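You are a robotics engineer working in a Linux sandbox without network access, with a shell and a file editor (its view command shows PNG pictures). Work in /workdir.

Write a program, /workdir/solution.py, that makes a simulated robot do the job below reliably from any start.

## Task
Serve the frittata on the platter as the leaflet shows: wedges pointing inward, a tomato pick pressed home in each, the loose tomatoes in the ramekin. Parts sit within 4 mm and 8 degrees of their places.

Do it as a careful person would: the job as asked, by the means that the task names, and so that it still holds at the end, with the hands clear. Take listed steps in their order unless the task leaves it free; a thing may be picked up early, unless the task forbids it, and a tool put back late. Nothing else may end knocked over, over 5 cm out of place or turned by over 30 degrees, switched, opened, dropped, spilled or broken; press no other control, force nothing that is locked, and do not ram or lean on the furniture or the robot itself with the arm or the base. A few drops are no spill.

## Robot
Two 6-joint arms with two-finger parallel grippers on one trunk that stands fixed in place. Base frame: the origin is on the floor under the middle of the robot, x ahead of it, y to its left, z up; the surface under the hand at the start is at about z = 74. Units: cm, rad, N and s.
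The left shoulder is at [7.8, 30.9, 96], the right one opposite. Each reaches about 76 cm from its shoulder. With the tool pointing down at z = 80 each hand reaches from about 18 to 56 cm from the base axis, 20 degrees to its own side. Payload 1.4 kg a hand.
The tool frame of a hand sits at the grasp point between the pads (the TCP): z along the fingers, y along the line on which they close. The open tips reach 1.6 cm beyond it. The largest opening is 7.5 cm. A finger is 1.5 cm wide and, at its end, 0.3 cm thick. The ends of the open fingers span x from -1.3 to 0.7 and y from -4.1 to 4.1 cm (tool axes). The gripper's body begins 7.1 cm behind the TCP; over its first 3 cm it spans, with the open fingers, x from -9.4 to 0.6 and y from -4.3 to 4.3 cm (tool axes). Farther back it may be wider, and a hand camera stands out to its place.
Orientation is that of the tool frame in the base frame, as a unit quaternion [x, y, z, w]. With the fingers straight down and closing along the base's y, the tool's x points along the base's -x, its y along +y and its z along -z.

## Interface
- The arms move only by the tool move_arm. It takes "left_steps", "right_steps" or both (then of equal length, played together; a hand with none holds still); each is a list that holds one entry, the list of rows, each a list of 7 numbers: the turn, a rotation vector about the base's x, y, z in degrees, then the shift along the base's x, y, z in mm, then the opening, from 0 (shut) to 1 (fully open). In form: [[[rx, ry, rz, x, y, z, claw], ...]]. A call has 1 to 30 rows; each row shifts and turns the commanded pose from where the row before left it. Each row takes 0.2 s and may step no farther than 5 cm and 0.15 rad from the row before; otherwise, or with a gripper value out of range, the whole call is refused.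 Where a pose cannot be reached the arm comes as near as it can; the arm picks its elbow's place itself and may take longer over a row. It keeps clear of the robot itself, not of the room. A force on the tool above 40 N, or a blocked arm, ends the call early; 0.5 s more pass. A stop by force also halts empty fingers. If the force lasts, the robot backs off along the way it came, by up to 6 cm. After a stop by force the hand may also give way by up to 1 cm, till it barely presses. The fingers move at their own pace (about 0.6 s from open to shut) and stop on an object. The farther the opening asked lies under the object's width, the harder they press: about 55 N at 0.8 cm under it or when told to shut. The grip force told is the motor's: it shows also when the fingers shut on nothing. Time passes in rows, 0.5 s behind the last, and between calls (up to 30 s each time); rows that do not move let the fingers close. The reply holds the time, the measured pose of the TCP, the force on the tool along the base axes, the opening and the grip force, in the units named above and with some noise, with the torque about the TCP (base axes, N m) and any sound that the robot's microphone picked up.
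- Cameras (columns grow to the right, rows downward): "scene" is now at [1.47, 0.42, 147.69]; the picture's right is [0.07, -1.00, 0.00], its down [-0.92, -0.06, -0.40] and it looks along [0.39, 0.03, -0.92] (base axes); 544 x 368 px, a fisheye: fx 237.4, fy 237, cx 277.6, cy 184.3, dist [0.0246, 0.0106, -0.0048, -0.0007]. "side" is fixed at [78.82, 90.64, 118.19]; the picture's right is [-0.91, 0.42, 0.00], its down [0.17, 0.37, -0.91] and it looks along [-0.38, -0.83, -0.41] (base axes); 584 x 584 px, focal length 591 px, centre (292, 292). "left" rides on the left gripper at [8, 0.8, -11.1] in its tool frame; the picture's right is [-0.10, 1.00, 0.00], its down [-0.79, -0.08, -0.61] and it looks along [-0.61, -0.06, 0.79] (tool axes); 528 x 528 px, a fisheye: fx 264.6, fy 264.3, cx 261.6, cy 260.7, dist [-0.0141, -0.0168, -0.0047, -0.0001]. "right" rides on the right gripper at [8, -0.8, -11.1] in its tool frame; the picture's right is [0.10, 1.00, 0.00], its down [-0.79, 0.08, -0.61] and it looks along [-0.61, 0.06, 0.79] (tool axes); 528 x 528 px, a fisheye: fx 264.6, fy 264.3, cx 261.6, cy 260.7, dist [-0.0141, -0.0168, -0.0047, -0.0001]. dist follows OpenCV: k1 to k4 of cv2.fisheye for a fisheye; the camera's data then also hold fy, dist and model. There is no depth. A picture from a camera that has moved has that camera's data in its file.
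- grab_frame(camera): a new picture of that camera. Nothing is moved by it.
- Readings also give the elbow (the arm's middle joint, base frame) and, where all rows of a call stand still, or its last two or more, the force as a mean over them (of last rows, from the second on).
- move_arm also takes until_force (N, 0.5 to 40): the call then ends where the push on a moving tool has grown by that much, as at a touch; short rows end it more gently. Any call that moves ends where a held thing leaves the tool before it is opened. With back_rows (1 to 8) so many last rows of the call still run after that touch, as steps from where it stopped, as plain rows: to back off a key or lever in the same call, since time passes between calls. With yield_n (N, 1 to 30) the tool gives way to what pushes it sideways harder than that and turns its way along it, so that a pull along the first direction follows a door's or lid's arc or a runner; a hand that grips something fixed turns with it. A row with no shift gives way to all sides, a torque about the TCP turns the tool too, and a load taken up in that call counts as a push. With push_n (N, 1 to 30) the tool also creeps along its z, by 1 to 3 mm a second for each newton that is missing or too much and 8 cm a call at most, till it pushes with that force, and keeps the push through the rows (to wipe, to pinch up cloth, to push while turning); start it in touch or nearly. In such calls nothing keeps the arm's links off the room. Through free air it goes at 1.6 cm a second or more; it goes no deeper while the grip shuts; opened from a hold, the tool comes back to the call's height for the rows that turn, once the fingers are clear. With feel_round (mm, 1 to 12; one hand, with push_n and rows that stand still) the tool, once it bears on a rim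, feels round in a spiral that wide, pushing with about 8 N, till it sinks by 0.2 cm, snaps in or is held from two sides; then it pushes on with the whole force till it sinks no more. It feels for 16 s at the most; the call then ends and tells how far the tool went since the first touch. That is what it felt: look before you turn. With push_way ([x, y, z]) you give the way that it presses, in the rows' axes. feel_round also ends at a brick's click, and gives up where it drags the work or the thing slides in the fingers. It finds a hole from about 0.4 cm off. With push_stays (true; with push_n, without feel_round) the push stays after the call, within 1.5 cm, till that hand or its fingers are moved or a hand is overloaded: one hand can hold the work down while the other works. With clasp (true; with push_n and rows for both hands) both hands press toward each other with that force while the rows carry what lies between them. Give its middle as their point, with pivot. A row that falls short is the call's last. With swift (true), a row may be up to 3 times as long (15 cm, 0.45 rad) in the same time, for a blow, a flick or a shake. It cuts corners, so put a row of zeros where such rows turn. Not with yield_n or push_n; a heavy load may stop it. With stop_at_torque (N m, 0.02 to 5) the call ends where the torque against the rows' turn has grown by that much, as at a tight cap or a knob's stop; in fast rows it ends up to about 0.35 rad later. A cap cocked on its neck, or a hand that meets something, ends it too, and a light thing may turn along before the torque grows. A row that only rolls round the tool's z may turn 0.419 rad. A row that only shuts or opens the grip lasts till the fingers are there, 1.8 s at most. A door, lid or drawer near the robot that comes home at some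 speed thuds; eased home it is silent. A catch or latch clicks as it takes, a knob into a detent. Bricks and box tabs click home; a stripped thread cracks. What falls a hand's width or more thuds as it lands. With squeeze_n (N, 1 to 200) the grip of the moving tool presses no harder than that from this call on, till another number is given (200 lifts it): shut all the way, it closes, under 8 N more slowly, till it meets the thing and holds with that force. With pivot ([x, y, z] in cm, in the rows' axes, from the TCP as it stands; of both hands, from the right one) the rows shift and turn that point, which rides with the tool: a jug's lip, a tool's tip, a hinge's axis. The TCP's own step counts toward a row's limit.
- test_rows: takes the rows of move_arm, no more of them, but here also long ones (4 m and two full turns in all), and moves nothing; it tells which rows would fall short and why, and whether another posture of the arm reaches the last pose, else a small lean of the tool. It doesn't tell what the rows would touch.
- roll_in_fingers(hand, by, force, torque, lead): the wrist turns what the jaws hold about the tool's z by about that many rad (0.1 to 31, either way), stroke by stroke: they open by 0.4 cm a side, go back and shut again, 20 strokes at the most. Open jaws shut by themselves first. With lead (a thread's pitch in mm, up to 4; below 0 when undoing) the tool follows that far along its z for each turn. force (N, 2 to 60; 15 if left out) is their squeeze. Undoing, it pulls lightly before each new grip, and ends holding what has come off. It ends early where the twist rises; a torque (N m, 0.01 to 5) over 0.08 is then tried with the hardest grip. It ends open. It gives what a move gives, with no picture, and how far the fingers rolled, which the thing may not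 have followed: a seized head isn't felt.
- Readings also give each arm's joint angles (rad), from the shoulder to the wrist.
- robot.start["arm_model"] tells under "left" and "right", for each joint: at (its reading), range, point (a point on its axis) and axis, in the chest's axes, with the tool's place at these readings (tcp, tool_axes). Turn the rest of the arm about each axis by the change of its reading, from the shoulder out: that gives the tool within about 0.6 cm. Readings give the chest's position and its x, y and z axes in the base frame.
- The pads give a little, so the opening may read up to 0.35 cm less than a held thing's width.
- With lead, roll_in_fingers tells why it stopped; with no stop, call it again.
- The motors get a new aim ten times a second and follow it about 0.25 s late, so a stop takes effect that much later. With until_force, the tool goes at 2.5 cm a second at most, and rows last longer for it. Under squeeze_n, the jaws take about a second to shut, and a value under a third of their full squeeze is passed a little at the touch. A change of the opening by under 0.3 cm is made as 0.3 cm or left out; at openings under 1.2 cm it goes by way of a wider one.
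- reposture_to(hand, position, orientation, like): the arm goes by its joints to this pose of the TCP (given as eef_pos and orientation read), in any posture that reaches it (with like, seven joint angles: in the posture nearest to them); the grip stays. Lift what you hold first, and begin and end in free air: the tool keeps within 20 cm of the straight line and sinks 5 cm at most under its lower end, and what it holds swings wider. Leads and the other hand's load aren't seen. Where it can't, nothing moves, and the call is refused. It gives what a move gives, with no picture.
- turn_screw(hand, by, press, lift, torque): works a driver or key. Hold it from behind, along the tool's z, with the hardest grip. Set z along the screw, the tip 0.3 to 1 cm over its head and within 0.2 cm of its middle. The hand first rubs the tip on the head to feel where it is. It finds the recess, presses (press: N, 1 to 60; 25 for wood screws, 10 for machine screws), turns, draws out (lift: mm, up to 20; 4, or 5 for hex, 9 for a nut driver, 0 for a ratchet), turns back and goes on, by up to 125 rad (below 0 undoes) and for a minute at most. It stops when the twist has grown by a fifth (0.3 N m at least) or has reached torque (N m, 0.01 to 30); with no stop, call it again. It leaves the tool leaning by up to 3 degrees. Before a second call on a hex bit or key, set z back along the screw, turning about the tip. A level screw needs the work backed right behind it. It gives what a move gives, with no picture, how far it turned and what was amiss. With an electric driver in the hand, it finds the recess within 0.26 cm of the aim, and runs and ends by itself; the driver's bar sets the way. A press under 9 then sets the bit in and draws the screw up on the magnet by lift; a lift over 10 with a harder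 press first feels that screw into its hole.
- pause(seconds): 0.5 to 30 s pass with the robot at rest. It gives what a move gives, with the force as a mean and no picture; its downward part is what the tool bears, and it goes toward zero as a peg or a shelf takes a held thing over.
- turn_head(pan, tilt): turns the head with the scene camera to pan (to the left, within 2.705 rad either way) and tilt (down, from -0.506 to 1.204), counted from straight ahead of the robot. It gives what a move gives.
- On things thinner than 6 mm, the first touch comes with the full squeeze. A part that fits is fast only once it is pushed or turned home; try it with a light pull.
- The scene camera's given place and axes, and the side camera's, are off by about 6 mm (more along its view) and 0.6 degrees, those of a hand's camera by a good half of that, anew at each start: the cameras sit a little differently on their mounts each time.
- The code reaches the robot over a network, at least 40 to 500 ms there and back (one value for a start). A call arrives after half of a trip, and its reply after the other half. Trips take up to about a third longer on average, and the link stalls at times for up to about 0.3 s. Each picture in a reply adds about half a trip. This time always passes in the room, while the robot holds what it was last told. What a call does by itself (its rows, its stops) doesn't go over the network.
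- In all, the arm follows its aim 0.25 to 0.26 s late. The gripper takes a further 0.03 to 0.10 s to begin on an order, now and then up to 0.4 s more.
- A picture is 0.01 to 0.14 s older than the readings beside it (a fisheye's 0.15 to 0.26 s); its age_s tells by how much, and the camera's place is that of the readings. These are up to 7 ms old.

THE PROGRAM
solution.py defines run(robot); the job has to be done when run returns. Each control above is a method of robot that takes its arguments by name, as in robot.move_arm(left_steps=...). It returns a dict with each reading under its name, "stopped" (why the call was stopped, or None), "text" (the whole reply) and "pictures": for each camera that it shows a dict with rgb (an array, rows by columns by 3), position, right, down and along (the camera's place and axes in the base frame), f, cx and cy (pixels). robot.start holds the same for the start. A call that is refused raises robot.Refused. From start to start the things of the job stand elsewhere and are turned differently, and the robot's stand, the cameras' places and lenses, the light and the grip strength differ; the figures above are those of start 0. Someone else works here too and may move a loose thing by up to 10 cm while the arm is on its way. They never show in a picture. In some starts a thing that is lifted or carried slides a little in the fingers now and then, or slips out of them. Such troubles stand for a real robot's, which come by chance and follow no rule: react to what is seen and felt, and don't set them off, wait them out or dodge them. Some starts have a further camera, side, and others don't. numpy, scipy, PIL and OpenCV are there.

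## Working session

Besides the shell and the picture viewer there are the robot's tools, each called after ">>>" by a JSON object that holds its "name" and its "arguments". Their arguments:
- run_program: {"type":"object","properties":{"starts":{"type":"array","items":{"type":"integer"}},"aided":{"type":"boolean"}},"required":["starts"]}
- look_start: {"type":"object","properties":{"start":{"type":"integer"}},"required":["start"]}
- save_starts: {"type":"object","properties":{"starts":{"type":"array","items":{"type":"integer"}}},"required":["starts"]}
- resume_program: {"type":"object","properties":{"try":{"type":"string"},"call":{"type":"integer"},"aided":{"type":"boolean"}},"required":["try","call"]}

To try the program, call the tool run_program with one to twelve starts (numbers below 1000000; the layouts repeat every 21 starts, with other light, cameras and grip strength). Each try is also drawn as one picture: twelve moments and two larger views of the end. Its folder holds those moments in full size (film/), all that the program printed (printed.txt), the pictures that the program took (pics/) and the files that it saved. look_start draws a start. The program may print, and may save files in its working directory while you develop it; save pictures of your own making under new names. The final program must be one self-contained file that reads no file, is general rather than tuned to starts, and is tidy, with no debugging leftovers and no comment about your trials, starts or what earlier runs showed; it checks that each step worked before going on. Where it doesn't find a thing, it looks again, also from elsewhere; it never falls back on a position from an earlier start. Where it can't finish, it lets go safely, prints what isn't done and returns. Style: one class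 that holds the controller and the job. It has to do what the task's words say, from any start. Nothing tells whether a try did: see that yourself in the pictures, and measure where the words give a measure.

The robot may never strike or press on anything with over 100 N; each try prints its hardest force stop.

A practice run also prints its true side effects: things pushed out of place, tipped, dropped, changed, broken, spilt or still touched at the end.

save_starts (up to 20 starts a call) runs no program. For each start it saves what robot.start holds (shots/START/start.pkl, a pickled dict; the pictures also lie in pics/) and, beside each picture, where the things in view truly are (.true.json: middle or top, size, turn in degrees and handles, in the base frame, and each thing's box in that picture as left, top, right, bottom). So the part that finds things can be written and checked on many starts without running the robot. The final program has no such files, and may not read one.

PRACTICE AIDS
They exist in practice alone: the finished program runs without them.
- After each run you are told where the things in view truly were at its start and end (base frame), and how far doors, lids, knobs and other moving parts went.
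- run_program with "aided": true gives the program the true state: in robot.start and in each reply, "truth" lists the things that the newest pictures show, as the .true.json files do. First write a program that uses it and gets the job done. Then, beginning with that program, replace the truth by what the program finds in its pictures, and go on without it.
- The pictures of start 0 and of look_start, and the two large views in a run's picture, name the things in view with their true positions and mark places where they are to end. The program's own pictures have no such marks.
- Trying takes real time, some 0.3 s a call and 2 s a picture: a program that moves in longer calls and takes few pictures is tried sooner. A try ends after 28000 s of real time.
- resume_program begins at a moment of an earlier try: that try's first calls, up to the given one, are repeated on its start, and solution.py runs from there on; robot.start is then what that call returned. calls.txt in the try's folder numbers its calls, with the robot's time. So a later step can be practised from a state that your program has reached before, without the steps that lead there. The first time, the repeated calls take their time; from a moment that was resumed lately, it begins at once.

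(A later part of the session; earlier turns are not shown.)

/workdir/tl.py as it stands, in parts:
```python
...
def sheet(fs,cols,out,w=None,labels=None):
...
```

```bash
cd /workdir && cat dev/vis1.py && cat dev/vis0.py && cat dev/b2.py && cat solution.py
```

```text
from t2 import *
from scipy.spatial import ConvexHull
def ring(r,z,n=32):
    a=np.arange(n)*2*np.pi/n; return np.c_[r*np.cos(a),r*np.sin(a),np.full(n,z)]
def prism(xy,z0,z1): return np.array([[x,y,z] for z in (z0,z1) for x,y in xy])
class Part:
    def __init__(s,V,tint=None,radius=None):
        s.V=np.asarray(V,float); s.tint=tint; s.radius=radius; s.planes=np.unique(ConvexHull(s.V).equations.round(5),axis=0); s.mid=s.V.mean(0); s.size=np.linalg.norm(s.V-s.mid,axis=1).max()
    def outline(s,eye,n):
        w=unit(s.mid-eye); u=unit(np.cross(w,[.3,.5,.8])); v=np.cross(w,u)
        if s.radius:
            k=s.radius/np.linalg.norm(s.mid-eye); C=ring(1,0,n); c=np.sqrt(1-k*k)
            return s.mid+s.radius*(c*(C[:,:1]*u+C[:,1:2]*v)-k*w),C[:,:1]*v-C[:,1:2]*u
        D=s.V-eye; xy=np.c_[D@u,D@v]/(D@w)[:,None]; i=cv2.convexHull(xy.astype(np.float32),returnPoints=False)[:,0]; j=np.roll(i,-1)
        L=np.linalg.norm(xy[j]-xy[i],axis=1); c=np.r_[0,np.cumsum(L)]; t=(np.arange(n)+.5)/n*c[-1]; k=np.searchsorted(c,t)-1; e=s.V[j[k]]-s.V[i[k]]
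        return s.V[i[k]]+e*((t-c[k])/L[k])[:,None],unit(e)
    def hides(s,eye,P,pad=0.):
        a=s.planes[:,:3]@eye+s.planes[:,3]-pad; d=(P-eye)@s.planes[:,:3].T
        t=-a/np.where(np.abs(d)<1e-9,1e-9,d)
        return np.where(d<0,t,0).max(1,initial=0)<np.where(d>=0,t,1).min(1,initial=1)
def ball(r,tint,c=(0,0,0)): return Part(np.vstack([ring(r*np.cos(e),r*np.sin(e),10) for e in np.radians([-75,-45,-15,15,45,75])])+c,tint,r)
a=np.radians(np.linspace(-15.6,15.6,7)); WXY=[(-4.4,-.1),(-4.4,.1),(-4.25,.24),(-4.25,-.24)]+list(zip(9.5*np.cos(a)-5.1,9.5*np.sin(a)))
SHAPES=dict(wedge=[Part(prism(WXY,-1.3,1.3),'egg')],tomato=[ball(1.17,'red')],
  pick=[ball(1.17,'red'),Part(np.vstack([ring(1.35,-1.3),ring(1.35,-1.85)]),'green'),Part(np.vstack([ring(.14,3.3,6),ring(.14,-2.9,6),[[0,0,-3.85]]])),ball(.35,None,(0,0,3.37))],
  ramekin=[Part(np.vstack([ring(4.3,3.4,48),ring(3.4,0,48)]),'blue')],platter=[Part(np.vstack([ring(14.7,1.5,120),ring(13.9,0,120)]),'white')])
FV=np.array([[.6,0,1.6],[.1,0,1.6],[.6,.3,1.6],[.1,.3,1.6],[-1.7,0,0],[-1.7,.5,0],[-5.5,0,-3.5],[-5.5,1.2,-3.5],[-7,0,-5.4],[1,0,-6.5],[1,2.6,-6.5],[.9,2.6,-4.8],[-4,2.6,-5.4]])
FING=[Part(FV*[1,sg,1]) for sg in(1,-1)]
BODY=[Part(prism([(-9.5,-4.6),(-9.5,4.6),(1.1,4.6),(1.1,-4.6)],-5.3,-8.6)),Part(np.vstack([ring(3.1,-8,12),ring(3.1,-20,12)])+[-4.4,0,0])]
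def hand(T,gap): return [(FING[0],T@T4(np.eye(3),[0,gap/2,0])),(FING[1],T@T4(np.eye(3),[0,-gap/2,0]))]+[(p,T) for p in BODY]
class View(Cam):
    def __init__(s,pic):
        Cam.__init__(s,pic); s.F=F=feats(s.rgb); y,r=F['y'],F['r']; s.block=[]
        s.tint=dict(red=r,egg=y-1.5*r,green=-r,blue=-y,white=-y)
    def seen(s,P,block,pad=.1):
        uv=s.proj(P); ok=(uv>3).all(-1)&(uv<np.array(s.rgb.shape[1::-1])-3).all(-1)&(np.linalg.norm(uv-s.c,axis=-1)<272)
        for part,T in block:
            I=inv(T); ok&=~part.hides(tf(I,s.T[:3,3]),tf(I,P),pad)
        return ok
    def trace(s,kind,T,sig,block=()):
        out=[]; eye=tf(inv(T),s.T[:3,3]); parts=SHAPES[kind]
        for part in parts:
            if not part.tint: continue
            P,tg=part.outline(eye,120 if kind=='platter' else 60 if kind in('wedge','ramekin') else 36); W=tf(T,P); uv=s.proj(W)
            n=unit(s.proj(tf(T,P+.02*tg))-uv)[:,::-1]*[1,-1]; n*=np.sign(np.sum(n*(uv-s.proj(tf(T,part.mid))),1))[:,None]
            ok=s.seen(W,s.block,.2)&s.seen(W,list(block)+[(o,T) for o in parts if o is not part and o.tint],.03)
            off,st=edges(s.F,s.tint[part.tint],uv,n,sig); out.append((P[ok],(uv+off[:,None]*n)[ok],n[ok],st[ok]))
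        return [np.concatenate(a) for a in zip(*out)]
def step(T,x): return T4(rv(x[:3])@T[:3,:3],T[:3,3]+x[3:])
def fit(kind,T,views,prior=None,sigs=(5,3,2,1.2,1),block=()):
    T0=T
    for sig in sigs:
        obs=[v.trace(kind,T,sig,block) for v in views]
        def res(x):
            U=step(T,x); return np.concatenate([np.sum((v.proj(tf(U,P))-g)*n,1) for v,(P,g,n,_) in zip(views,obs)])
        def pri(x):
            U=step(T,x); return prior(U) if prior else np.r_[logR(U[:3,:3]@T0[:3,:3].T)/.3,(U[:3,3]-T0[:3,3])/1.]
        st=np.concatenate([o[3] for o in obs]); e=res(np.zeros(6)); p=pri(np.zeros(6)); J=np.array([(res(d)-e)*1e3 for d in np.eye(6)*1e-3]).T; K=np.array([(pri(d)-p)*1e3 for d in np.eye(6)*1e-3]).T; x=np.zeros(6)
        for _ in range(6):
            w=np.clip(st/.15,0,1)/(1+((e+J@x)/(.6*sig))**2)/sig**2; A=J.T@(J*w[:,None]); x=-np.linalg.solve(A+K.T@K+1e-6*np.eye(6),J.T@(w*e)+K.T@p)
        T=step(T,x); e=e+J@x
    good=(np.abs(e)<1.)&(st>.08)
    return T,dict(n=len(e),good=good.mean() if len(e) else 0,rms=np.median(np.abs(e)) if len(e) else 9,cov=np.linalg.inv(A+K.T@K+1e-6*np.eye(6)),obs=obs)
def frame(z,p):
    z=unit(z); x=unit(np.cross([.31,.52,.8],z)); return T4(np.c_[x,np.cross(z,x),z],p)
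def draw(v,items,obs=None,k=3,box=None):
    im=cv2.resize((255*(v.rgb[...,::-1]/255.)**.75).astype(np.uint8),None,fx=k,fy=k,interpolation=cv2.INTER_CUBIC)
    for part,T in items:
        P,_=part.outline(tf(inv(T),v.T[:3,3]),80); cv2.polylines(im,[np.int32((v.proj(tf(T,P))*k-.5)*16)],True,(255,255,0),1,cv2.LINE_AA,4)
    if obs is not None:
        for g,st in zip(obs[1],obs[3]): cv2.circle(im,tuple(np.int32((g*k-.5)*16)),24,(0,255,0) if st>.08 else (0,0,255),-1,cv2.LINE_AA,4)
    return im if box is None else im[box[1]*k:box[3]*k,box[0]*k:box[2]*k]
def view(d,M):
    v=View(d['pic']); h=d['cam']; v.T=d['T']@M[h][2]; v.block=hand(d['T'],d['read'][h+'_finger_gap']); v.tool=d['T']; return v
def pick_guess(v,c,R=1.17):
    best=[]
    for el in np.radians(np.arange(-80,81,20)):
        for az in np.arange(0,2*np.pi,.35/np.cos(el)):
            T=frame([np.cos(el)*np.cos(az),np.cos(el)*np.sin(az),np.sin(el)],c); P,g,n,st=v.trace('pick',T,2); best.append((np.sum(np.clip(st,0,.5)-.2),T))
    return max(best,key=lambda a:a[0])[1]
from kin import *
from scipy.optimize import least_squares
def feats(rgb):
    f=rgb.astype(np.float32); L=np.log(cv2.GaussianBlur(f,(0,0),.7)+4)
    return dict(rgb=f,y=(L[...,0]+L[...,1])/2-L[...,2],r=L[...,0]-L[...,1],v=L.mean(-1))
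def samp(img,uv):
    uv=(np.asarray(uv)-.5).astype(np.float32); sh=uv.shape[:-1]; u=uv.reshape(-1,sh[-1],2) if len(sh)>1 else uv[None]
    return cv2.remap(img,u[...,0],u[...,1],cv2.INTER_LINEAR,borderMode=cv2.BORDER_REPLICATE).reshape(sh+img.shape[2:])
def peak(resp,s):
    i=np.clip(resp.argmax(1),1,len(s)-2); n=np.arange(len(i)); a,b,c=resp[n,i-1],resp[n,i],resp[n,i+1]
    d=np.clip((a-c)/(2*np.minimum(a-2*b+c,-1e-9)),-1,1); return s[i]+d*(s[1]-s[0]),b
def edges(F,feat,uv,nrm,sig):
    s=np.arange(-2.5*sig-2,2.5*sig+2.01,.5); P=uv[:,None]+s[None,:,None]*nrm[:,None]
    tg=nrm[:,::-1]*[1,-1]
    def prof(im): return (samp(im,P)+samp(im,P+tg[:,None])+samp(im,P-tg[:,None]))/3
    g=prof(feat); resp=np.zeros_like(g); resp[:,3:-3]=g[:,:-6]-g[:,6:]
    o,st=peak(resp*np.exp(-.5*(s/(sig*1.5))**2),s)
    c=prof(F['rgb']); m=np.zeros_like(g); m[:,2:-2]=np.linalg.norm(c[:,:-4]-c[:,4:],axis=-1)
    o2,_=peak(m*np.exp(-.5*((s-o[:,None])/1.5)**2),s)
    return o2,st
def balls(cam,F):
    m=((F['r']>.85)&(F['rgb'][...,0]>35)).astype(np.uint8)
    n,lab,st,ce=cv2.connectedComponentsWithStats(m); out=[]
    for i in range(1,n):
        if st[i,4]<12: continue
        c=ce[i]+.5; rad=np.sqrt(st[i,4]/np.pi); d=cam.rc(c); ang=rad/cam.f[0]
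        a=np.linspace(0,2*np.pi,40,endpoint=False)
        for sig in (3,1.5,1):
            e1=unit(np.cross(d,[0,1,0.1])); e2=np.cross(d,e1); o=np.cos(a)[:,None]*e1+np.sin(a)[:,None]*e2
            uv=cam.pc(d+np.tan(ang)*o); nr=unit(cam.pc(d+np.tan(ang*1.05)*o)-uv)
            off,s=edges(F,F['r'],uv,nr,sig); rays=cam.rc(uv+off[:,None]*nr); w=(s>.15)*1.+1e-3
            for it in range(4):
                x=np.linalg.lstsq(rays*w[:,None],w,rcond=None)[0]; d=unit(x); ang=np.arccos(min(1-1e-6,1/np.linalg.norm(x)))
                e=(np.arccos(np.clip(rays@d,-1,1))-ang)*cam.f[0]; w=(s>.15)/(1+(e/.5)**2)+1e-3
        out.append((d,ang,np.mean(w>.4)))
    return out
def handmask(pics):
    V=np.array([p['rgb'].mean(-1) for p in pics]); m=np.percentile(V,70,axis=0)<np.percentile(V[:,450:500,240:280],97)+12
    return cv2.dilate(cv2.morphologyEx(m.astype(np.uint8),cv2.MORPH_OPEN,np.ones((3,3))),np.ones((9,9))).astype(np.float32)
A=np.linspace(0,2*np.pi,160,endpoint=False); CI=np.c_[np.cos(A),np.sin(A),0*A]
def rim(cam,T,c,m=(14.7,1.5,13.9)):
    P=c+CI*m[0]+[0,0,m[1]]; Q=c+CI*m[2]; Ti=inv(T); uv=cam.pc(tf(Ti,P)); t=np.roll(uv,-1,0)-np.roll(uv,1,0); n=unit(t[:,::-1]*[1,-1])
    n*=np.sign(np.sum(n*(cam.pc(tf(Ti,P+CI*.1))-uv),1))[:,None]
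    u2=cam.pc(tf(Ti,Q)); low=np.sum((u2-uv)*n,1)>0
    return np.where(low[:,None],Q,P),np.where(low[:,None],u2,uv),n,low
def truecam(cam,F,truth,mask,dbg=None):
    c=np.array([t['centre'] for t in truth if 'platter' in t['name']][0])-[0,0,.8]
    toms=np.array([t['centre'] for t in truth if 'salad tomato' in t['name']])
    B=[b for b in balls(cam,F) if b[2]>.7]; T=cam.T.copy()
    Y=cv2.GaussianBlur(F['y'],(0,0),2); best=(-1e9,T)
    for a in np.radians(np.arange(-6,6.1,.6)):
        for b in np.radians(np.arange(-6,6.1,.6)):
            T1=cam.T@T4(rv([a,b,0]),[0,0,0]); P,uv,n,_=rim(cam,T1,c)
            ok=(samp(mask,uv)<.5)&(np.abs(uv-264).max(1)<258)
            sc=np.sum(np.clip(samp(Y,uv+5*n)-samp(Y,uv-5*n),-.3,.3)*ok)
            if sc>best[0]: best=(sc,T1)
    T=best[1]
    for sig in (8,6,4,3,2,1.5,1,1):
        P,uv,n,low=rim(cam,T,c); off,st=edges(F,-F['y'],uv,n,sig)
        ok=(samp(mask,uv)<.5)&(np.abs(uv-264).max(1)<258)&(st>.12)&(np.linalg.norm(uv-cam.c,axis=1)<275)
        if sig<2: ok&=~low
        tg=uv+off[:,None]*n; pairs=[]
        for d,ang,_ in B:
            pc=tf(inv(T),toms); e=np.linalg.norm(unit(pc)-d,axis=1); k=e.argmin()
            if e[k]<.02+sig*.008 and abs(np.linalg.norm(pc[k])*np.sin(ang)/1.2-1)<.15: pairs.append((toms[k],cam.pc(d),np.linalg.norm(pc[k]),ang))
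        def res(x):
            Ti=inv(T@T4(rv(x[:3]),x[3:])); r=[np.sum((cam.pc(tf(Ti,P[ok]))-tg[ok])*n[ok],1)]
            r+=[(cam.pc(tf(Ti,p[0]))-p[1])*2 for p in pairs]
            D=inv(cam.T)@inv(Ti); r+=[logR(D[:3,:3])/.1,D[:3,3]/2]
            return np.concatenate(r)
        r=least_squares(res,np.zeros(6),loss='cauchy',f_scale=sig*.6); T=T@T4(rv(r.x[:3]),r.x[3:])
    e=r.fun[:ok.sum()]
    if dbg is not None:
        for p in tg[ok]: cv2.circle(dbg,tuple(np.int32((p-.5)*16)),12,(0,255,0),-1,cv2.LINE_AA,4)
    return dict(T=T,n=int(np.sum(np.abs(e)<1)),rms=np.median(np.abs(e)) if len(e) else 9,nt=len(pairs),te=np.abs(r.fun[ok.sum():-6]).max()/2 if pairs else 0,info=r.jac.T@r.jac,P=P[ok][np.abs(e)<1],tg=tg[ok][np.abs(e)<1],nrm=n[ok][np.abs(e)<1],pairs=pairs)
from vis1 import *
import time
H=('left','right')
def grasp_R(z,x):
    z=unit(z); x=unit(np.asarray(x,float)-z*np.dot(x,z)); return np.c_[x,np.cross(z,x),z]
def pol(az,el=0):
    a,e=np.radians([az,el]); return np.array([np.cos(a)*np.cos(e),np.sin(a)*np.cos(e),np.sin(e)])
class B:
    def __init__(s,robot,M=None):
        s.r=robot; s.last=dict(robot.start); d0=pickle.load(open('/workdir/shots/0/start.pkl','rb'))
        s.k={h:Kin(d0,h) for h in H}; s.M=M or pickle.load(open('/workdir/dev/M0.pkl','rb'))
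        s.cmd={h:s.pose(h) for h in H}; s.claw={h:1. for h in H}; s.log=[]; s.pics=[]
        s.fx={h:np.r_[np.array([[.5,6,0,0],[-2,9,-.4,2.4],[-3,11,0,1.5],[0,17,0,3],[0,17,0,0],[0,14,0,0.]]).ravel(),np.zeros(6)] for h in H}; s.fP={h:np.diag(np.r_[[2,3,.3,.4]*6,[2]*3,[6]*3])**2 for h in H}; s.dir={h:np.zeros(6) for h in H}; s.truth=robot.start.get('truth')
    def pose(s,h): return T4(Rot.from_quat(s.last[h+'_orientation']).as_matrix(),s.last[h+'_eef_pos'])
    def ik(s,h,T): return s.k[h].ik(T[:3,:3],T[:3,3])
    def q(s,h): return s.ik(h,s.pose(h))[0]
    def qc(s,h): return s.ik(h,s.cmd[h])[0]
    def err(s,h,q):
        x=s.M[h][1]; return x[:6]+x[12:18]*gtorque(s.k[h],q)+x[18:24]*s.dir[h]
    def true(s,h):
        q=s.q(h); return s.k[h].fk(q+s.err(h,q))
    def solve(s,h,T):
        qt,m,l=s.ik(h,T); q=qt
        if m<.05 or l<0: print('UNREACH',h,T[:3,3],m,l)
        for _ in range(3): q=qt-s.err(h,q)
        return q
    def send(s,h,qs,claw=None,still=0,**kw):
        if claw is not None: s.claw[h]=claw
        C=s.cmd[h]; rows=[]; k=s.k[h]; prev=s.qc(h)
        for q in qs:
            q=np.clip(q,k.lo+.005,k.hi-.005); q[2]=max(q[2],.06); n=1
            while True:
                Ts=[k.fk(prev+(q-prev)*i/n) for i in range(n+1)]
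                if all(np.linalg.norm(a[:3,3]-b[:3,3])<4.5 and np.linalg.norm(logR(a[:3,:3]@b[:3,:3].T))<.145 for a,b in zip(Ts,Ts[1:])): break
                n+=1
            for T in Ts[1:]:
                rows.append([float(x) for x in [*np.degrees(logR(T[:3,:3]@C[:3,:3].T)),*(10*(T[:3,3]-C[:3,3])),s.claw[h]]]); C=T
            prev=q
        rows+=[[0.]*6+[float(s.claw[h])]]*still
        while rows:
            s.last=s.r.move_arm(**{h+'_steps':[rows[:30]]},**kw); rows=rows[30:]
            for ln in s.last['text'].split('\n'):
                if not ln.startswith(('clock','left_','right_','chest','head pan','left joints allow','right joints allow','stops so far')): print('  TEXT',s.last['clock'],ln[:400])
            if s.last['stopped']: print('STOP',s.last['stopped'],'|',s.last['text'][:300]); C=s.pose(h); break
            if 'out of reach' in s.last['text']: raise RuntimeError('short')
        s.cmd[h]=C
        if s.last.get('truth'): s.truth=s.last['truth']
    def jac(s,h,q,local=(0,0,0)):
        k=s.k[h]; T=k.fk(q); U=[k.fk(q+d) for d in np.eye(6)*1e-4]
        return np.array([np.r_[(tf(u,local)-tf(T,local))/100,logR(T[:3,:3].T@u[:3,:3])] for u in U]).T*1e4
    def phi(s,h,q,d):
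        t=gtorque(s.k[h],q); A=np.zeros((6,30))
        for j in range(6): A[j,4*j:4*j+4]=1,d[j],t[j],d[j]*abs(t[j])
        J=s.jac(h,q); A[:,24:]=np.linalg.solve(J.T@J+1e-5*np.eye(6),J.T); return A
    def follow(s,h,qs,still=1,touch=False,**kw):
        q=q0=s.q(h); lag=s.qc(h)-q; out=[]; d=np.zeros(6); keep=lag-s.phi(h,q,d)@s.fx[h]/1e3
        for w in qs:
            e=w-q; mv=np.abs(e)>.001; d=np.where(mv,np.sign(e),d); lag=s.phi(h,w,d)@s.fx[h]/1e3+np.where(d!=0,0,keep); q=np.where(mv,w,q); out.append(q+lag)
        s.send(h,out,still=still,**kw); q1=s.q(h); L=(s.qc(h)-q1)*1e3
        s.dir[h]=np.where(d!=0,d,s.dir[h]); s.log.append(dict(h=h,q0=q0,qt=q,q=q1,qc=s.qc(h),d=d,n=len(qs),F=s.last[h+'_ft_force'],touch=touch,e=s.k[h].fk(q1)[:3,3]-s.k[h].fk(q)[:3,3]))
        if not s.last['stopped'] and not touch and d.any():
            A=s.phi(h,q1,d)[d!=0]; P=s.fP[h]; P[24:,24:]+=np.diag([.02]*3+[.3]*3); r=L[d!=0]-A@s.fx[h]; S=A@P@A.T+6*np.eye(len(A))
            if r@np.linalg.solve(S,r)>60: print('resync',h,r); P[24:,24:]+=np.diag([20]*3+[50]*3)**2; S=A@P@A.T+6*np.eye(len(A))
            K=P@A.T@np.linalg.inv(S); s.fx[h]+=K@r; P-=K@A@P
    def press(s,h,force,local,n=4,**kw):
        dq=s.jac(h,s.q(h),local)[:3].T@force/[80,80,80,10,10,10]; q=s.qc(h); s.send(h,[q+dq*(i+1)/n for i in range(n)],still=2,**kw)
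    def ease(s,n):
        t=np.arange(1,n+1)/n; return 1-(1-t)**2*(1+2*t)
    def jmove(s,h,T,**kw):
        q0=s.q(h); q=s.solve(h,T); n=int(4+np.abs(q-q0).max()/.08); s.follow(h,[q0+(q-q0)*x for x in s.ease(n)],**kw)
    def line(s,h,T,step=2.,**kw):
        C=s.true(h); d=T[:3,3]-C[:3,3]; w=logR(T[:3,:3]@C[:3,:3].T); n=int(3+max(np.linalg.norm(d)/step,np.linalg.norm(w)/.08))
        s.follow(h,[s.solve(h,T4(rv(w*x)@C[:3,:3],C[:3,3]+d*x)) for x in s.ease(n)],**kw)
    def see(s,h): return view(s.grab(h),s.M)
    def settle(s,h,T,tol=.15,n=2):
        es=[]
        for i in range(n+1):
            e=s.true(h)[:3,3]-T[:3,3]; es.append(round(float(np.linalg.norm(e)),2))
            if es[-1]<tol or i==n: break
            s.line(h,T)
        return es
    def grip(s,h,claw,force=None,still=1):
        s.send(h,[],claw=claw,still=still,**({} if force is None else dict(squeeze_n=force))); return s.last[h+'_finger_gap'],s.last[h+'_gripper_force']
    def grab(s,c):
        r=s.r.grab_frame(camera=c)
        d=dict(cam=c,pic=r['pictures'][c],truth=r.get('truth'),read={k:v for k,v in s.last.items() if k not in('pictures','truth','text','arm_model')})
        if c in s.cmd: d['qc']=s.qc(c); d['q']=s.q(c); d['T']=s.true(c)
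        if r.get('truth'): s.truth=r['truth']
        s.pics.append(d); return d
    def thing(s,name,near):
        t=min([t for t in s.truth if name in t['name']],key=lambda t:np.linalg.norm(np.array(t['centre'])-near)); return np.array(t['centre']),t['yaw'],t['tilt']
    def save(s): pickle.dump(dict(log=s.log,pics=s.pics,start=dict(s.r.start)),open('log.pkl','wb'))
def up(T,d): return T4(T[:3,:3],T[:3,3]+(np.array([0,0,d]) if np.isscalar(d) else d))
def at(R,p,local=(.3,0,1.6)): return T4(R,np.array(p,float)-R@local)
import sys; sys.path.insert(0,'/workdir/dev')
from b2 import *
def ang(d): return np.degrees([np.arctan2(d[0],d[2]),np.arcsin(d[1])]).round(1)
def run(robot):
    b=B(robot); L,Rr=H
    try:
        c=np.array([36,-4.1,75.2]); e=pol(122); P=frame(pol(122,-15),c)
        R=grasp_R([0,0,-1],-e); T=at(R,c,(-.1,0,.7))
        b.jmove(Rr,up(T,7),claw=.6); v=b.see(Rr); P,q=fit('pick',P,[v],lambda U:np.r_[(U[2,3]-75.2)/.1,logR(U[:3,:3]@P[:3,:3].T)/.3]); print(P[:3,3],q['good'])
        T=at(R,P[:3,3],(-.1,0,.7)); b.line(Rr,T); print('settle',b.settle(Rr,T,n=0))
        print('grip',b.grip(Rr,0,3)); G=inv(b.true(Rr))@P; b.line(Rr,up(T,6))
        c=np.array([41,-6,84.]); TR=at(ori(44,10),c,(-.1,0,.7)); b.jmove(Rr,TR); TR=b.true(Rr)
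        v=b.see(Rr); P,q=fit('pick',TR@G,[v]); G=inv(TR)@P; print('held',G[:3,3],ang(-G[:3,2]),q['good'])
        RL=ori(-46,65,0,-90); print(b.ik(L,at(RL,c)),RL[:,0],TR[:3,0],TR[:3,1]@RL[:,2])
        def peg(deg,rho,out=0): return at(RL,tf(TR,G[:3,3]+rho*np.array([np.sin(np.radians(deg)),0,np.cos(np.radians(deg))]))-RL[:,2]*out,(0.1,0,.8))
        b.jmove(L,up(peg(135,3.3,6),3),claw=0); b.line(L,peg(135,3.3,3)); b.line(L,peg(135,3.3))
        b.follow(L,[b.solve(L,peg(a,3.1)) for a in np.linspace(135,42,16)]); print(b.thing('pick',c),b.last['right_finger_gap'])
        b.line(L,peg(55,3.3,4)); print(b.grip(Rr,0,20)); vr=b.see(Rr)
        P=frame(-TR[:3,:3]@[.4,0,.87],P[:3,3])
        P1,q=fit('pick',P,[vr],sigs=(8,6,4,3,2,1.2,1)); G=inv(vr.tool)@P1; print('held',G[:3,3],ang(-G[:3,2]),q['good'],q['n'],P1[:3,3])
        print(b.thing('pick',c))
        b.line(L,up(peg(55,3.3,8),5)); b.jmove(L,T4(ori(30,0),[28,42,92]))
        W=T4(rot(2,.052),[36,16.8,75.3]); hole=tf(W,[1.35,0,1.3]); tip=tf(G,[0,0,-3.85])
        def aim(hole,dz):
            R0_=ori(56,30); d=R0_@G[:3,2]; w=np.cross(d,[0,0,1]); R=rv(unit(w)*np.arcsin(np.linalg.norm(w)))@R0_; return at(R,hole+[0,0,dz],tip)
        b.line(Rr,aim(hole,4)); v=b.see(Rr); W1,q=fit('wedge',W,[v],lambda U:np.r_[(U[2,3]-75.3)/.05,U[2,:2]/.01],block=[(p,v.tool@G) for p in SHAPES['pick']]); print(W1[:3,3],q['good'])
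        hole=tf(W1,[1.35,0,1.3]); b.line(Rr,aim(hole,.6)); print(b.settle(Rr,aim(hole,.6))); b.grab(Rr)
        def rep(t): b.grab(Rr); print(t,tf(b.true(Rr),tip)-hole,b.last['right_ft_force'],b.thing('pick',hole),b.thing('wedge',hole),b.last['right_finger_gap'])
        b.line(Rr,aim(hole,-2.1),step=.5,touch=True); rep('in')
        for f in (6,12,18,24,30): b.press(Rr,np.array([0,0,-6.]),tip); rep(f)
        b.grab('side'); b.press(Rr,np.array([0,0,30.]),tip); rep('off')
        b.line(Rr,aim(hole,-.5),touch=True); rep('pull'); b.line(Rr,aim(hole,-2.1),touch=True)
        b.grip(Rr,.6); b.line(Rr,aim(hole,6)); rep('end'); b.grab('side')
        b.jmove(Rr,T4(ori(0,0),[30,-25,92]))
        T=at(grasp_R([0,0,-1],-pol(3)),np.array([45.1,40.5,75.9]))
        b.jmove(L,up(T,6),claw=1); b.settle(L,up(T,6)); b.line(L,T); b.grip(L,0,5); print('hard',b.grip(L,0,200,still=6)); b.grab(L); b.grip(L,1); b.line(L,up(T,6)); b.grab(L)
        b.jmove(L,T4(ori(30,0),[28,42,92]))
        C=np.array([56.5,1,74.]); 
        def rim(a,dz=0): return at(grasp_R([0,0,-1]+.3*pol(a+90),pol(a-90)),C+14.2*pol(a)+[0,0,.7+dz])
        sg=1
        print([b.ik(Rr,rim(a))[1:] for a in (190,250)])
        b.jmove(Rr,rim(190,5),claw=.35); b.settle(Rr,rim(190,5)); b.line(Rr,rim(190)); b.grab(Rr); print(b.grip(Rr,0,40)); b.grab(Rr); print(b.thing('platter',C))
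        b.follow(Rr,[b.solve(Rr,rim(190+50*x)) for x in b.ease(20)],touch=True); b.grab(Rr); print(b.thing('platter',C),b.last['right_ft_force'],b.true(Rr)[:3,3]-rim(250)[:3,3])
        b.grip(Rr,.35); b.line(Rr,rim(250,6)); b.grab(Rr)
        for l in b.log: print(l['h'][0],l['e'].round(1),end=' ')
    finally: b.save()
```

View /workdir/start0/pics/000_scene.png

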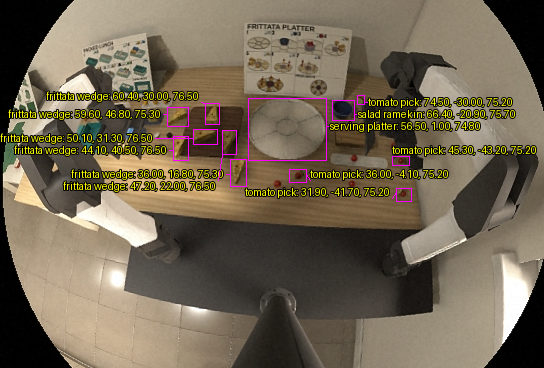

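View /workdir/start0/pics/000_side.png

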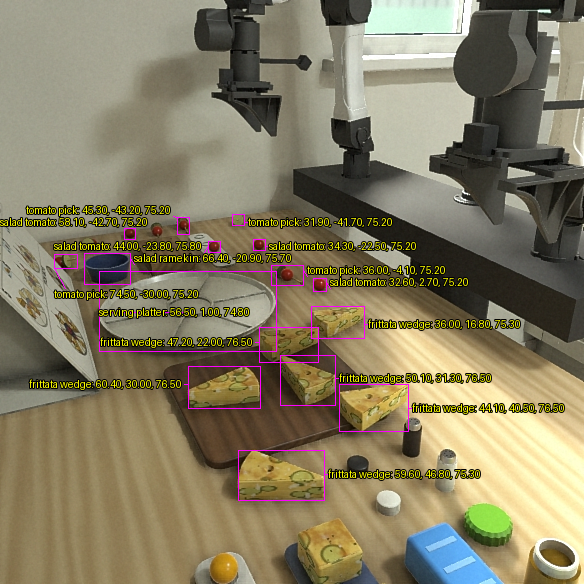

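```bash
cd /workdir && cat dev/t2.py dev/t3.py dev/t5.py dev/kin.py dev/geo.py sh.py tl.py; ls v runs runs/005_start0 shots/0 shots/0/pics; cat shots/0/pics/000_scene.true.json | head -c 3000
```

```text
from vis0 import *
import sys
np.set_printoptions(precision=2,suppress=True,linewidth=200)
def gtorque(k,q):
    S,E,V,W,R,p=k.chain(q); az=q[0]; ax=np.array([-np.sin(az),np.cos(az),0]); g=np.array([0,0,-9.81])
    H=W+R@[0.3,0,5.5]; M=[(1.3,(S+E)/2),(1.0,(E+V)/2),(.45,(V+W)/2),(.9,H)]
    def tq(o,a,ms): return sum(np.cross(c-o,m*g)@a for m,c in ms)/100
    sx=rot(2,az)@rot(1,q[1:4].sum()-np.pi)[:,0]
    return np.array([0,tq(S,ax,M),tq(E,ax,M[1:]),tq(V,ax,M[2:]),tq(W,sx,M[3:]),tq(W,-R[:,2],M[3:])])
def go(run,h,terms,show=False):
    out,start=pickle.load(open('cal_%s.pkl'%run,'rb')); k=Kin(start,h)
    fr=[r for r in out if r['h']==h and r['n']>55 and r['rms']<.15 and r['te']<1.5]
    X=[inv(T4(Rot.from_quat(r['read'][h+'_orientation']).as_matrix(),r['read'][h+'_eef_pos']))@Cam(r['pic']).T for r in fr]
    X=T4(Rot.from_matrix([x[:3,:3] for x in X]).mean().as_matrix(),np.mean([x[:3,3] for x in X],0))
    for r in fr:
        r['cam']=Cam(r['pic']); T=r['cam'].T@inv(X); r['q']=k.ik(T[:3,:3],T[:3,3])[0]; r['Tm']=T; r['tau']=gtorque(k,r['q']); r['dir']=np.sign(r['qc']-r['q'])
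    names=dict(off=6,mount=6,grav=6,back=6,gsign=6,base=6,tool=3,tcp=6,scale=6)
    sl={};n=0
    for t in terms: sl[t]=slice(n,n+names[t]); n+=names[t]
    def pose(x,r):
        g=lambda t:x[sl[t]] if t in sl else np.zeros(names[t])
        q=r['q']+g('off')+g('grav')*r['tau']+g('back')*r['dir']+g('gsign')*np.tanh(r['tau']/.03)+g('scale')*r['q']
        T=k.fk(q); b=g('base'); m=g('mount')
        return T4(np.eye(3),k.base)@T4(rv(b[:3]),b[3:]*100)@T4(np.eye(3),-k.base)@T@X@T4(rv(m[:3]),m[3:]*100)
    def res(x):
        o=[]
        for r in fr:
            Ti=inv(pose(x,r)); c=r['cam']
            o.append(np.sum((c.pc(tf(Ti,r['P'][::4]))-r['tg'][::4])*r['nrm'][::4],1))
            o+=[c.pc(tf(Ti,p[0]))-p[1] for p in r['pairs']]
        return np.concatenate(o+[x*10])
    s=least_squares(res,np.zeros(n),loss='soft_l1',f_scale=1,x_scale=.01)
    print(run,h,len(fr),terms,'rms px %.2f'%np.sqrt(np.mean(s.fun**2)))
    if show:
        for t in terms: print('    ',t,s.x[sl[t]]*1000)
    return fr,[pose(s.x,r) for r in fr],k,X
if __name__=='__main__':
  for run in ('005_start0','005_start2'):
    for h in ('right','left'):
        go(run,h,['off','mount'],True)
        go(run,h,['off','mount','grav'],True)
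        go(run,h,['off','mount','grav','back','gsign'],True)
from t2 import *
import t2
def model(run,h):
    out,start=pickle.load(open('cal_%s.pkl'%run,'rb')); k=Kin(start,h)
    fr=[r for r in out if r['h']==h and r['n']>55 and r['rms']<.15 and r['te']<1.5]
    X=[inv(T4(Rot.from_quat(r['read'][h+'_orientation']).as_matrix(),r['read'][h+'_eef_pos']))@Cam(r['pic']).T for r in fr]
    X=T4(Rot.from_matrix([x[:3,:3] for x in X]).mean().as_matrix(),np.mean([x[:3,3] for x in X],0))
    for r in fr:
        r['cam']=Cam(r['pic']); T=r['cam'].T@inv(X); r['q']=k.ik(T[:3,:3],T[:3,3])[0]; r['dir']=np.sign(r['qc']-r['q']); r['tau']=gtorque(k,r['q'])
    sd=np.r_[[.03]*6,[.003]*3,[.002]*3,[.003,.003,.003,.01,.01,.01],[.003]*6]
    def res(x):
        o=[]
        for r in fr:
            Ti=inv(toolpose(k,x,r['q'],r['dir'],r['tau'])@X@T4(rv(x[6:9]),x[9:12]*100)); c=r['cam']
            o.append(np.sum((c.pc(tf(Ti,r['P'][::4]))-r['tg'][::4])*r['nrm'][::4],1)); o+=[c.pc(tf(Ti,p[0]))-p[1] for p in r['pairs']]
        return np.concatenate(o+[x/sd*2])
    x=least_squares(res,np.zeros(24),loss='soft_l1',x_scale=.01).x
    return k,x,X@T4(rv(x[6:9]),x[9:12]*100)
def toolpose(k,x,q,dr,tau=None):
    return k.fk(q+x[:6]+x[12:18]*(gtorque(k,q) if tau is None else tau)+x[18:24]*dr)
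if __name__=='__main__':
    M={h:model('005_start0',h) for h in('left','right')}
    for h in M: print(M[h][1]*1000,M[h][2][:3,3])
    pickle.dump(M,open('M0.pkl','wb'))
from t4 import *
im=np.load('leaf2.npy')[...,::-1].astype(np.float32); L=np.log(im+4); y=(L[...,0]+L[...,1])/2-L[...,2]; r=L[...,0]-L[...,1]
red=(r>.4).astype(np.uint8); n,lab,st,ce=cv2.connectedComponentsWithStats(cv2.morphologyEx(red,cv2.MORPH_CLOSE,np.ones((15,15))))
C=np.array([ce[i] for i in range(1,n) if st[i,4]>500 and np.linalg.norm(ce[i]-400)>150])*.04-16; c0=C.mean(0); print(c0,np.linalg.norm(C-c0,axis=1),np.degrees(np.arctan2(*(C-c0).T[::-1])))
for c in C:
    d=unit(c-c0); s=np.arange(3,16,.02); e=d[::-1]*[1,-1]
    p=samp(y,(c0+s[:,None]*d+16)/.04+.5); v=samp(L.mean(-1),(c0+s[:,None]*d+16)/.04+.5); yy=s[(p>.45)]
    W=[]
    for rr in (7,8,12.3):
        t=np.arange(-4,4,.02); p2=samp(y,(c0+rr*d+t[:,None]*e+16)/.04+.5); W.append(np.ptp(t[p2>.45]))
    g=np.gradient(cv2.GaussianBlur(v[None],(0,0),3)[0]); print('yellow',yy.min().round(2),yy.max().round(2),'outer',s[(s>14.3)][g[s>14.3].argmax()].round(2),'ram',s[s<4.6][g[s<4.6].argmax()].round(2),np.round(W,2))
ims=[]
for i in (7,8):
    c=cam(i); yaw=np.radians(122); ax=np.array([np.cos(yaw),np.sin(yaw),0])*np.sin(np.radians(105))+[0,0,np.cos(np.radians(105))]; O=np.array([36,-4.1,75.2]); e=unit(np.cross(ax,O-c.T[:3,3]))
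    ims.append(grid(c,O,ax,e,(-5,5),(-2.2,2.2),.0125,1))
c=cam(3); O=np.array([66.4,-20.9,74]); e=unit(np.cross([0,0,1],O-c.T[:3,3])); ims.append(grid(c,O,e,np.array([0,0,-1.]),(-5,5),(-5,2),.0125,1))
c=cam(5); ims.append(grid(c,np.array([56.5,1,74.5]),np.array([0,-1.,0]),np.array([-1.,0,0]),(-5,15),(-6,8),.025,1))
sheet(ims,2,'../v/a.png')
# carve
k,x,X=M['left']; kr,xr,Xr=M['right']
g=np.stack(np.meshgrid(np.arange(-12,13,.1),np.arange(-8,8,.1),np.arange(-17,3,.1),indexing='ij'),-1).astype(np.float32); out=[]
for rng_ in ([i for i in list(range(14,28))+list(range(37,51))],list(range(28,37))):
    cnt=np.zeros(g.shape[:3],np.uint8)
    for i in rng_:
        if D[i]['cam']!='right': continue
        c=cam(i); R=D[i]['read']; P=T4(Rot.from_quat(R['left_orientation']).as_matrix(),R['left_eef_pos']); q=k.ik(P[:3,:3],P[:3,3])[0]
        T=toolpose(k,x,q,np.zeros(6)); F=feats(c.rgb); bright=((F['rgb'].mean(-1)>48)&((F['y']>.38)|(F['rgb'].mean(-1)>110))).astype(np.uint8)
        uv=np.int32(c.pc(tf(inv(c.T)@T,g))).clip(0,527); cnt+=bright[uv[...,1],uv[...,0]]
    occ=cnt<(2 if len(rng_)>10 else 1)
    for a,nm in ((1,'xz'),(0,'yz')):
        im=cv2.cvtColor((255-np.clip(occ.sum(a)*6+occ.any(a)*60,0,255)).astype(np.uint8).T,cv2.COLOR_GRAY2BGR); im=cv2.resize(im,None,fx=3,fy=3,interpolation=0); u0=-12 if a==1 else -8
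        for u in range(u0,13): im[:,min((u-u0)*30,im.shape[1]-1)]=(255,160,0); cv2.putText(im,str(u),((u-u0)*30+1,10),0,.35,(0,0,255))
        for v in range(-17,3): im[(v+17)*30]=(255,160,0); cv2.putText(im,str(v),(1,(v+17)*30-1),0,.35,(0,0,255))
        out.append(im)
    np.save('occ%d.npy'%len(rng_),occ)
sheet(out,2,'../v/b.png')
from geo import *
R0=np.diag([-1.,1,-1])
def rot(axis,a):
    a=np.asarray(a,float); c,s=np.cos(a),np.sin(a); M=np.zeros(a.shape+(3,3)); i,j=(axis+1)%3,(axis+2)%3
    M[...,axis,axis]=1;M[...,i,i]=c;M[...,j,j]=c;M[...,i,j]=-s;M[...,j,i]=s; return M
def ori(az=0,pitch=0,side=0,roll=0):
    d=np.radians
    return rot(2,d(az))@rot(1,-d(pitch))@rot(0,d(side))@rot(2,d(roll))@R0
class Kin:
    def __init__(s,start,h):
        m=start['arm_model'][h]; s.h=h
        use=[0,1,3,4,5,6]
        P=np.array(m['point'])[use]+start['chest position']; A=np.array(m['axis'])[use]; at=np.array(m['at'])[use]
        P=np.array(m['point'])[use]+np.round(start['chest position'],1)
        R=np.array(m['tool_axes']).T; tcp=np.array(m['tcp'])+np.round(start['chest position'],1)
        rad=np.cross(A[1],[0,0,1.])
        s.sign=np.array([np.sign(A[0,2]),1,1,1,np.sign(A[4]@rad),-np.sign(A[5]@R[:,2])])
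        s.zero=np.array([0,0,0,0,np.pi/2,0.])
        s.base=np.array([P[0,0],P[0,1],P[1,2]]); s.l0=(P[1]-P[0])@rad
        s.l1=np.linalg.norm(P[2]-P[1]); s.l2=np.linalg.norm(P[3]-P[2])
        s.zero[2]=at[1]+at[2]-np.arctan2((P[3]-P[2])@rad,(P[3]-P[2])[2]); s.zero[3]=-s.zero[2]
        t=np.linalg.lstsq(np.c_[A[4],-A[5]],P[5]-P[4],rcond=None)[0]; W=P[4]+t[0]*A[4]
        s.l3=np.linalg.norm(W-P[3]); s.off=(tcp-W)@R
        s.l3dir=np.arctan2((W-P[3])@rad,(W-P[3])[2])%(2*np.pi)-at[1:4].sum()
        lim=(np.array(m['range'])[use]-s.zero[:,None])*s.sign[:,None]; s.lo=lim.min(1); s.hi=lim.max(1)
    def canon(s,q7): return (np.array(q7)[[0,1,3,4,5,6]]-s.zero)*s.sign
    def chain(s,q):
        q=np.asarray(q,float); az=q[...,0]; r=np.stack([np.cos(az),np.sin(az),0*az],-1); z=np.array([0,0,1.])
        def d(a): return np.sin(a)[...,None]*r+np.cos(a)[...,None]*z
        S=s.base+s.l0*r; E=S+s.l1*d(q[...,1]); V=E+s.l2*d(q[...,1]+q[...,2]); ph=q[...,1:4].sum(-1); W=V+s.l3*d(ph)
        R=rot(2,az)@rot(1,ph-np.pi)@rot(0,q[...,4])@rot(2,q[...,5])@R0
        return S,E,V,W,R,W+R@s.off
    def fk(s,q):
        *_,R,p=s.chain(q); return T4(R,p)
    def ik(s,R,p):
        W=p-R@s.off-s.base; az=np.arctan2(W[...,1],W[...,0])
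        M=rot(2,-az)@R@R0
        ph=np.arctan2(M[...,0,2],M[...,2,2])+np.pi; side=-np.arcsin(np.clip(M[...,1,2],-1,1)); roll=np.arctan2(M[...,1,0],M[...,1,1])
        x=np.hypot(W[...,0],W[...,1])-s.l0-s.l3*np.sin(ph); z=W[...,2]-s.l3*np.cos(ph); D=np.hypot(x,z)
        a3=np.arccos(np.clip((D*D-s.l1**2-s.l2**2)/(2*s.l1*s.l2),-1,1))
        a2=np.arctan2(x,z)-np.arctan2(s.l2*np.sin(a3),s.l1+s.l2*np.cos(a3))
        q=np.stack([az,a2,a3,ph-a2-a3,side,roll],-1)
        return q,s.l1+s.l2-D,np.minimum(q-s.lo,s.hi-q).min(-1)
import numpy as np, cv2, json, pickle
from scipy.spatial.transform import Rotation as Rot
def unit(v):
    v=np.asarray(v,float); return v/np.linalg.norm(v,axis=-1,keepdims=True)
def rv(v): return Rot.from_rotvec(v).as_matrix()
def logR(R): return Rot.from_matrix(R).as_rotvec()
def T4(R,p):
    T=np.eye(4);T[:3,:3]=R;T[:3,3]=p;return T
def inv(T):
    return T4(T[:3,:3].T,-T[:3,:3].T@T[:3,3])
def tf(T,P): return np.asarray(P)@T[:3,:3].T+T[:3,3]
class Cam:
    def __init__(s,d,rgb=None):
        s.rgb=d.get('rgb') if rgb is None else rgb
        R=np.array([d['right'],d['down'],d['along']],float).T
        u,_,vt=np.linalg.svd(R); s.T=T4(u@vt,d['position'])
        s.f=np.array([d['f'],d.get('fy',d['f'])]); s.c=np.array([d['cx'],d['cy']])
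        s.k=np.array(d['dist']) if d.get('model')=='fisheye' else None
    def pc(s,P):
        P=np.asarray(P,float)
        if s.k is None: return P[...,:2]/P[...,2:]*s.f+s.c
        r=np.hypot(P[...,0],P[...,1])+1e-12; t=np.arctan2(r,P[...,2]); t2=t*t;k=s.k
        td=t*(1+t2*(k[0]+t2*(k[1]+t2*(k[2]+t2*k[3]))))
        return P[...,:2]*(td/r)[...,None]*s.f+s.c
    def proj(s,P): return s.pc(tf(inv(s.T),P))
    def rc(s,uv):
        m=(np.asarray(uv,float)-s.c)/s.f
        if s.k is None: return unit(np.concatenate([m,np.ones_like(m[...,:1])],-1))
        td=np.linalg.norm(m,axis=-1)+1e-12;t=td.copy();k=s.k
        for _ in range(8):
            t2=t*t; t=td/(1+t2*(k[0]+t2*(k[1]+t2*(k[2]+t2*k[3]))))
        return np.concatenate([m*(np.sin(t)/td)[...,None],np.cos(t)[...,None]],-1)
    def ray(s,uv): return s.rc(uv)@s.T[:3,:3].T
    def plane(s,uv,z):
        r=s.ray(uv); p=s.T[:3,3]; return p+r*((z-p[2])/r[...,2:])
def load(f):
    return Cam(json.load(open(f[:-4]+'.json')),cv2.imread(f)[...,::-1].copy())
def ortho(cam,x0,x1,y0,y1,z,res):
    X,Y=np.meshgrid(np.arange(x1,x0,-res),np.arange(y1,y0,-res),indexing='ij')
    uv=cam.proj(np.stack([X,Y,np.full_like(X,z)],-1)).astype(np.float32)
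    return cv2.remap(cam.rgb,uv[...,0],uv[...,1],cv2.INTER_CUBIC)
import sys,glob,cv2,numpy as np
from tl import sheet
run=sorted(glob.glob('runs/%s*'%sys.argv[1]))[-1]; fs=[f for f in sorted(glob.glob(run+'/pics/*.png')) if '/000_' not in f]
a=sys.argv[2:]; o=dict(x.split('=') for x in a)
if 'cam' in o: fs=[f for f in fs if o['cam'] in f.split('/')[-1]]
if 'i' in o: fs=[fs[i] for i in eval('list(%s)'%o['i']) if i<len(fs)]
ims=[]
for f in fs:
    im=cv2.imread(f)
    if 'side' in f and 'sc' in o: x0,y0,x1,y1=eval(o['sc']); im=im[y0:y1,x0:x1]
    elif 'c' in o and 'side' not in f and 'scene' not in f: x0,y0,x1,y1=eval(o['c']); im=im[y0:y1,x0:x1]
    ims.append((255*(im/255.)**float(o.get('g',.75))).astype(np.uint8))
sheet(ims,int(o.get('n',4)),'v/a.png',w=int(o.get('w',400)),labels=[f.split('/')[-1][:-4] for f in fs]); print(len(fs))
import sys,cv2,numpy as np
def crop(f,x0,y0,x1,y1,s,out):
    im=cv2.imread(f)[y0:y1,x0:x1]
    cv2.imwrite(out,cv2.resize(im,None,fx=s,fy=s,interpolation=cv2.INTER_CUBIC))
def sheet(fs,cols,out,w=None,labels=None):
    ims=[cv2.imread(f) if isinstance(f,str) else f for f in fs]
    if w: ims=[cv2.resize(i,(w,int(i.shape[0]*w/i.shape[1])),interpolation=cv2.INTER_AREA if w<i.shape[1] else cv2.INTER_CUBIC) for i in ims]
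    H=max(i.shape[0] for i in ims);W=max(i.shape[1] for i in ims)
    rows=(len(ims)+cols-1)//cols
    S=np.zeros((rows*H,cols*W,3),np.uint8)
    for k,i in enumerate(ims):
        r,c=divmod(k,cols);S[r*H:r*H+i.shape[0],c*W:c*W+i.shape[1]]=i
        if labels: cv2.putText(S,str(labels[k]),(c*W+4,r*H+16),0,0.55,(0,255,0),2)
    cv2.imwrite(out,S)
runs:
002_start1
003_start0
004_start0
005_start0
005_start2
006_start0
007_start0
008_start0
008_start2
009_start0
010_start0
011_start0

runs/005_start0:
calls.txt
film
film.png
log.pkl
pics
printed.txt
solution.py

shots/0:
pics
start.pkl

shots/0/pics:
000_left.json
000_left.png
000_left.true.json
000_right.json
000_right.png
000_right.true.json
000_scene.json
000_scene.png
000_scene.true.json
000_side.json
000_side.png
000_side.true.json

v:
a.png
b.png
{"time_s": 0.0, "things": [{"name": "serving platter", "centre": [56.5, 1.0, 74.8], "size": [29.4, 29.4, 1.6], "yaw": -90.0, "tilt": 0, "foot_top_z": [74.0, 75.6], "box": [248, 98, 326, 160]}, {"name": "salad ramekin", "centre": [66.4, -20.9, 75.7], "size": [8.6, 8.6, 3.4], "yaw": -93.0, "tilt": 0, "foot_top_z": [74.0, 77.4], "box": [332, 100, 354, 120]}, {"name": "salad tomato", "centre": [32.6, 2.7, 75.2], "size": [2.4, 2.4, 2.4], "yaw": 36.0, "tilt": 0, "foot_top_z": [74.0, 76.4]}, {"name": "salad tomato", "centre": [58.1, -42.7, 75.2], "size": [2.4, 2.4, 2.4], "yaw": -22.0, "tilt": 0, "foot_top_z": [74.0, 76.4]}, {"name": "salad tomato", "centre": [44.0, -23.8, 75.8], "size": [2.4, 2.4, 2.4], "yaw": 71.0, "tilt": 31, "foot_top_z": [73.9, 77.8]}, {"name": "salad tomato", "centre": [34.3, -22.5, 75.2], "size": [2.4, 2.4, 2.4], "yaw": -154.0, "tilt": 0, "foot_top_z": [74.0, 76.4]}, {"name": "frittata wedge", "centre": [59.6, 46.8, 75.3], "size": [8.8, 5.1, 2.6], "yaw": -39.0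, "tilt": 0, "foot_top_z": [74.0, 76.6], "box": [167, 107, 188, 126]}, {"name": "frittata wedge", "centre": [36.0, 16.8, 75.3], "size": [8.8, 5.1, 2.6], "yaw": 3.0, "tilt": 0, "foot_top_z": [74.0, 76.6], "box": [230, 159, 246, 186]}, {"name": "frittata wedge", "centre": [47.2, 22.0, 76.5], "size": [8.8, 5.1, 2.6], "yaw": 0.0, "tilt": 0, "foot_top_z": [75.2, 77.8], "box": [222, 130, 236, 154]}, {"name": "frittata wedge", "centre": [44.1, 40.5, 76.5], "size": [8.8, 5.1, 2.6], "yaw": 3.0, "tilt": 0, "foot_top_z": [75.2, 77.8], "box": [173, 136, 188, 160]}, {"name": "frittata wedge", "centre": [60.4, 30.0, 76.5], "size": [8.8, 5.1, 2.6], "yaw": 180.0, "tilt": 0, "foot_top_z": [75.2, 77.8], "box": [205, 103, 219, 124]}, {"name": "frittata wedge", "centre": [50.1, 31.3, 76.5], "size": [8.8, 5.1, 2.6], "yaw": 103.0, "tilt": 0, "foot_top_z": [75.2, 77.8], "box": [193, 129, 217, 144]}, {"name": "tomato pick", "centre": [36.0, -4.1, 75.2], "size": [2.7, 2.7, 7.6], "yaw": 122.0, "tilt": 105, "foot_top_z": [73.0, 77.5], "box": [289, 169, 306, 182]}, {"name": "tomato pick", "centre": [74.5, -30.0, 75.2], "size": [2.7, 2.7, 7.6], "yaw": -27.0, "tilt": 105, "foot_top_z": [73.0, 77.5], "box": [357, 95, 364, 104]}, {"name": "tomato pick", "centre": [31.9, -41.7, 75.2], "size": [2.7, 2.7, 7.6], "yaw": -117.0, "tilt": 105, "foot_top_z": [73.0, 77.5], "box": [396, 188, 411, 201]}, {"name": "tomato pick", "centre": [45.3, -43.2, 75.2], "size": [2.7, 2.7, 7.6], "yaw": 87.0, "tilt": 105, "foot_top_z": [73.0, 77.5], "box": [392, 156, 409, 165]}]}
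```

```bash
cd /workdir && python - <<'E'
import cv2,numpy as np
from tl import sheet
ims=[]
for i in range(20):
    im=cv2.imread(f'shots/{i}/pics/000_scene.png')[40:250,70:470]
    ims.append((255*(im/255.)**.75).astype(np.uint8))
sheet(ims,4,'v/a.png',w=480,labels=list(range(20)))
E
cat runs/005_start0/solution.py
```

```text
import sys; sys.path.insert(0,'/workdir/dev')
from b1 import *
HP=np.array([[0,4,1.6],[0,-4,1.6],[-9.4,4.5,-7],[-9.4,-4.5,-7],[10,0,-11],[8,0,-9],[1,5,-7],[1,-5,-7],[-9,0,-20]])
def run(robot):
    print('wall',time.time())
    b=B(robot); b.verbose=False; rng=np.random.default_rng(1)
    home={h:b.qc(h) for h in b.cmd}
    py=[t for t in robot.start['truth'] if 'platter' in t['name']][0]['centre'][1]
    b.move('left',[28,42,99],ori(0,0)); home['left']=b.qc('left')
    for h,sg in (('right',-1),('left',1)):
        k=b.k[h]; n=0
        while n<36:
            p=np.array([rng.uniform(32,64),py+sg*rng.uniform(-8,30),rng.uniform(81,98)])
            az=np.degrees(np.arctan2(p[1]-30*sg,p[0]-6))
            R=ori(az,rng.uniform(-15,55),rng.uniform(-30,30),rng.uniform(-100,100))
            q,m,lim=k.ik(R,p)
            if m<.5 or lim<.1: continue
            q0=b.qc(h); ok=True
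            for a in np.linspace(0,1,12):
                P=tf(k.fk(q0+a*(q-q0)),HP)
                if P[:,2].min()<81 or P[:,0].max()>68 or P[:,1].min()<py-45: ok=False
            if not ok: continue
            cam=Cam(robot.start['pictures'][h]); X=inv(T4(Rot.from_quat(robot.start[h+'_orientation']).as_matrix(),robot.start[h+'_eef_pos']))@cam.T
            cam.T=k.fk(q)@X; uv=cam.proj([56,py,75])
            if np.linalg.norm(uv-[262,200])>200: continue
            b.jmove(h,q,still=3); b.grab(h); n+=1
        b.jmove(h,home[h])
    b.save(); print('wall',time.time())
```

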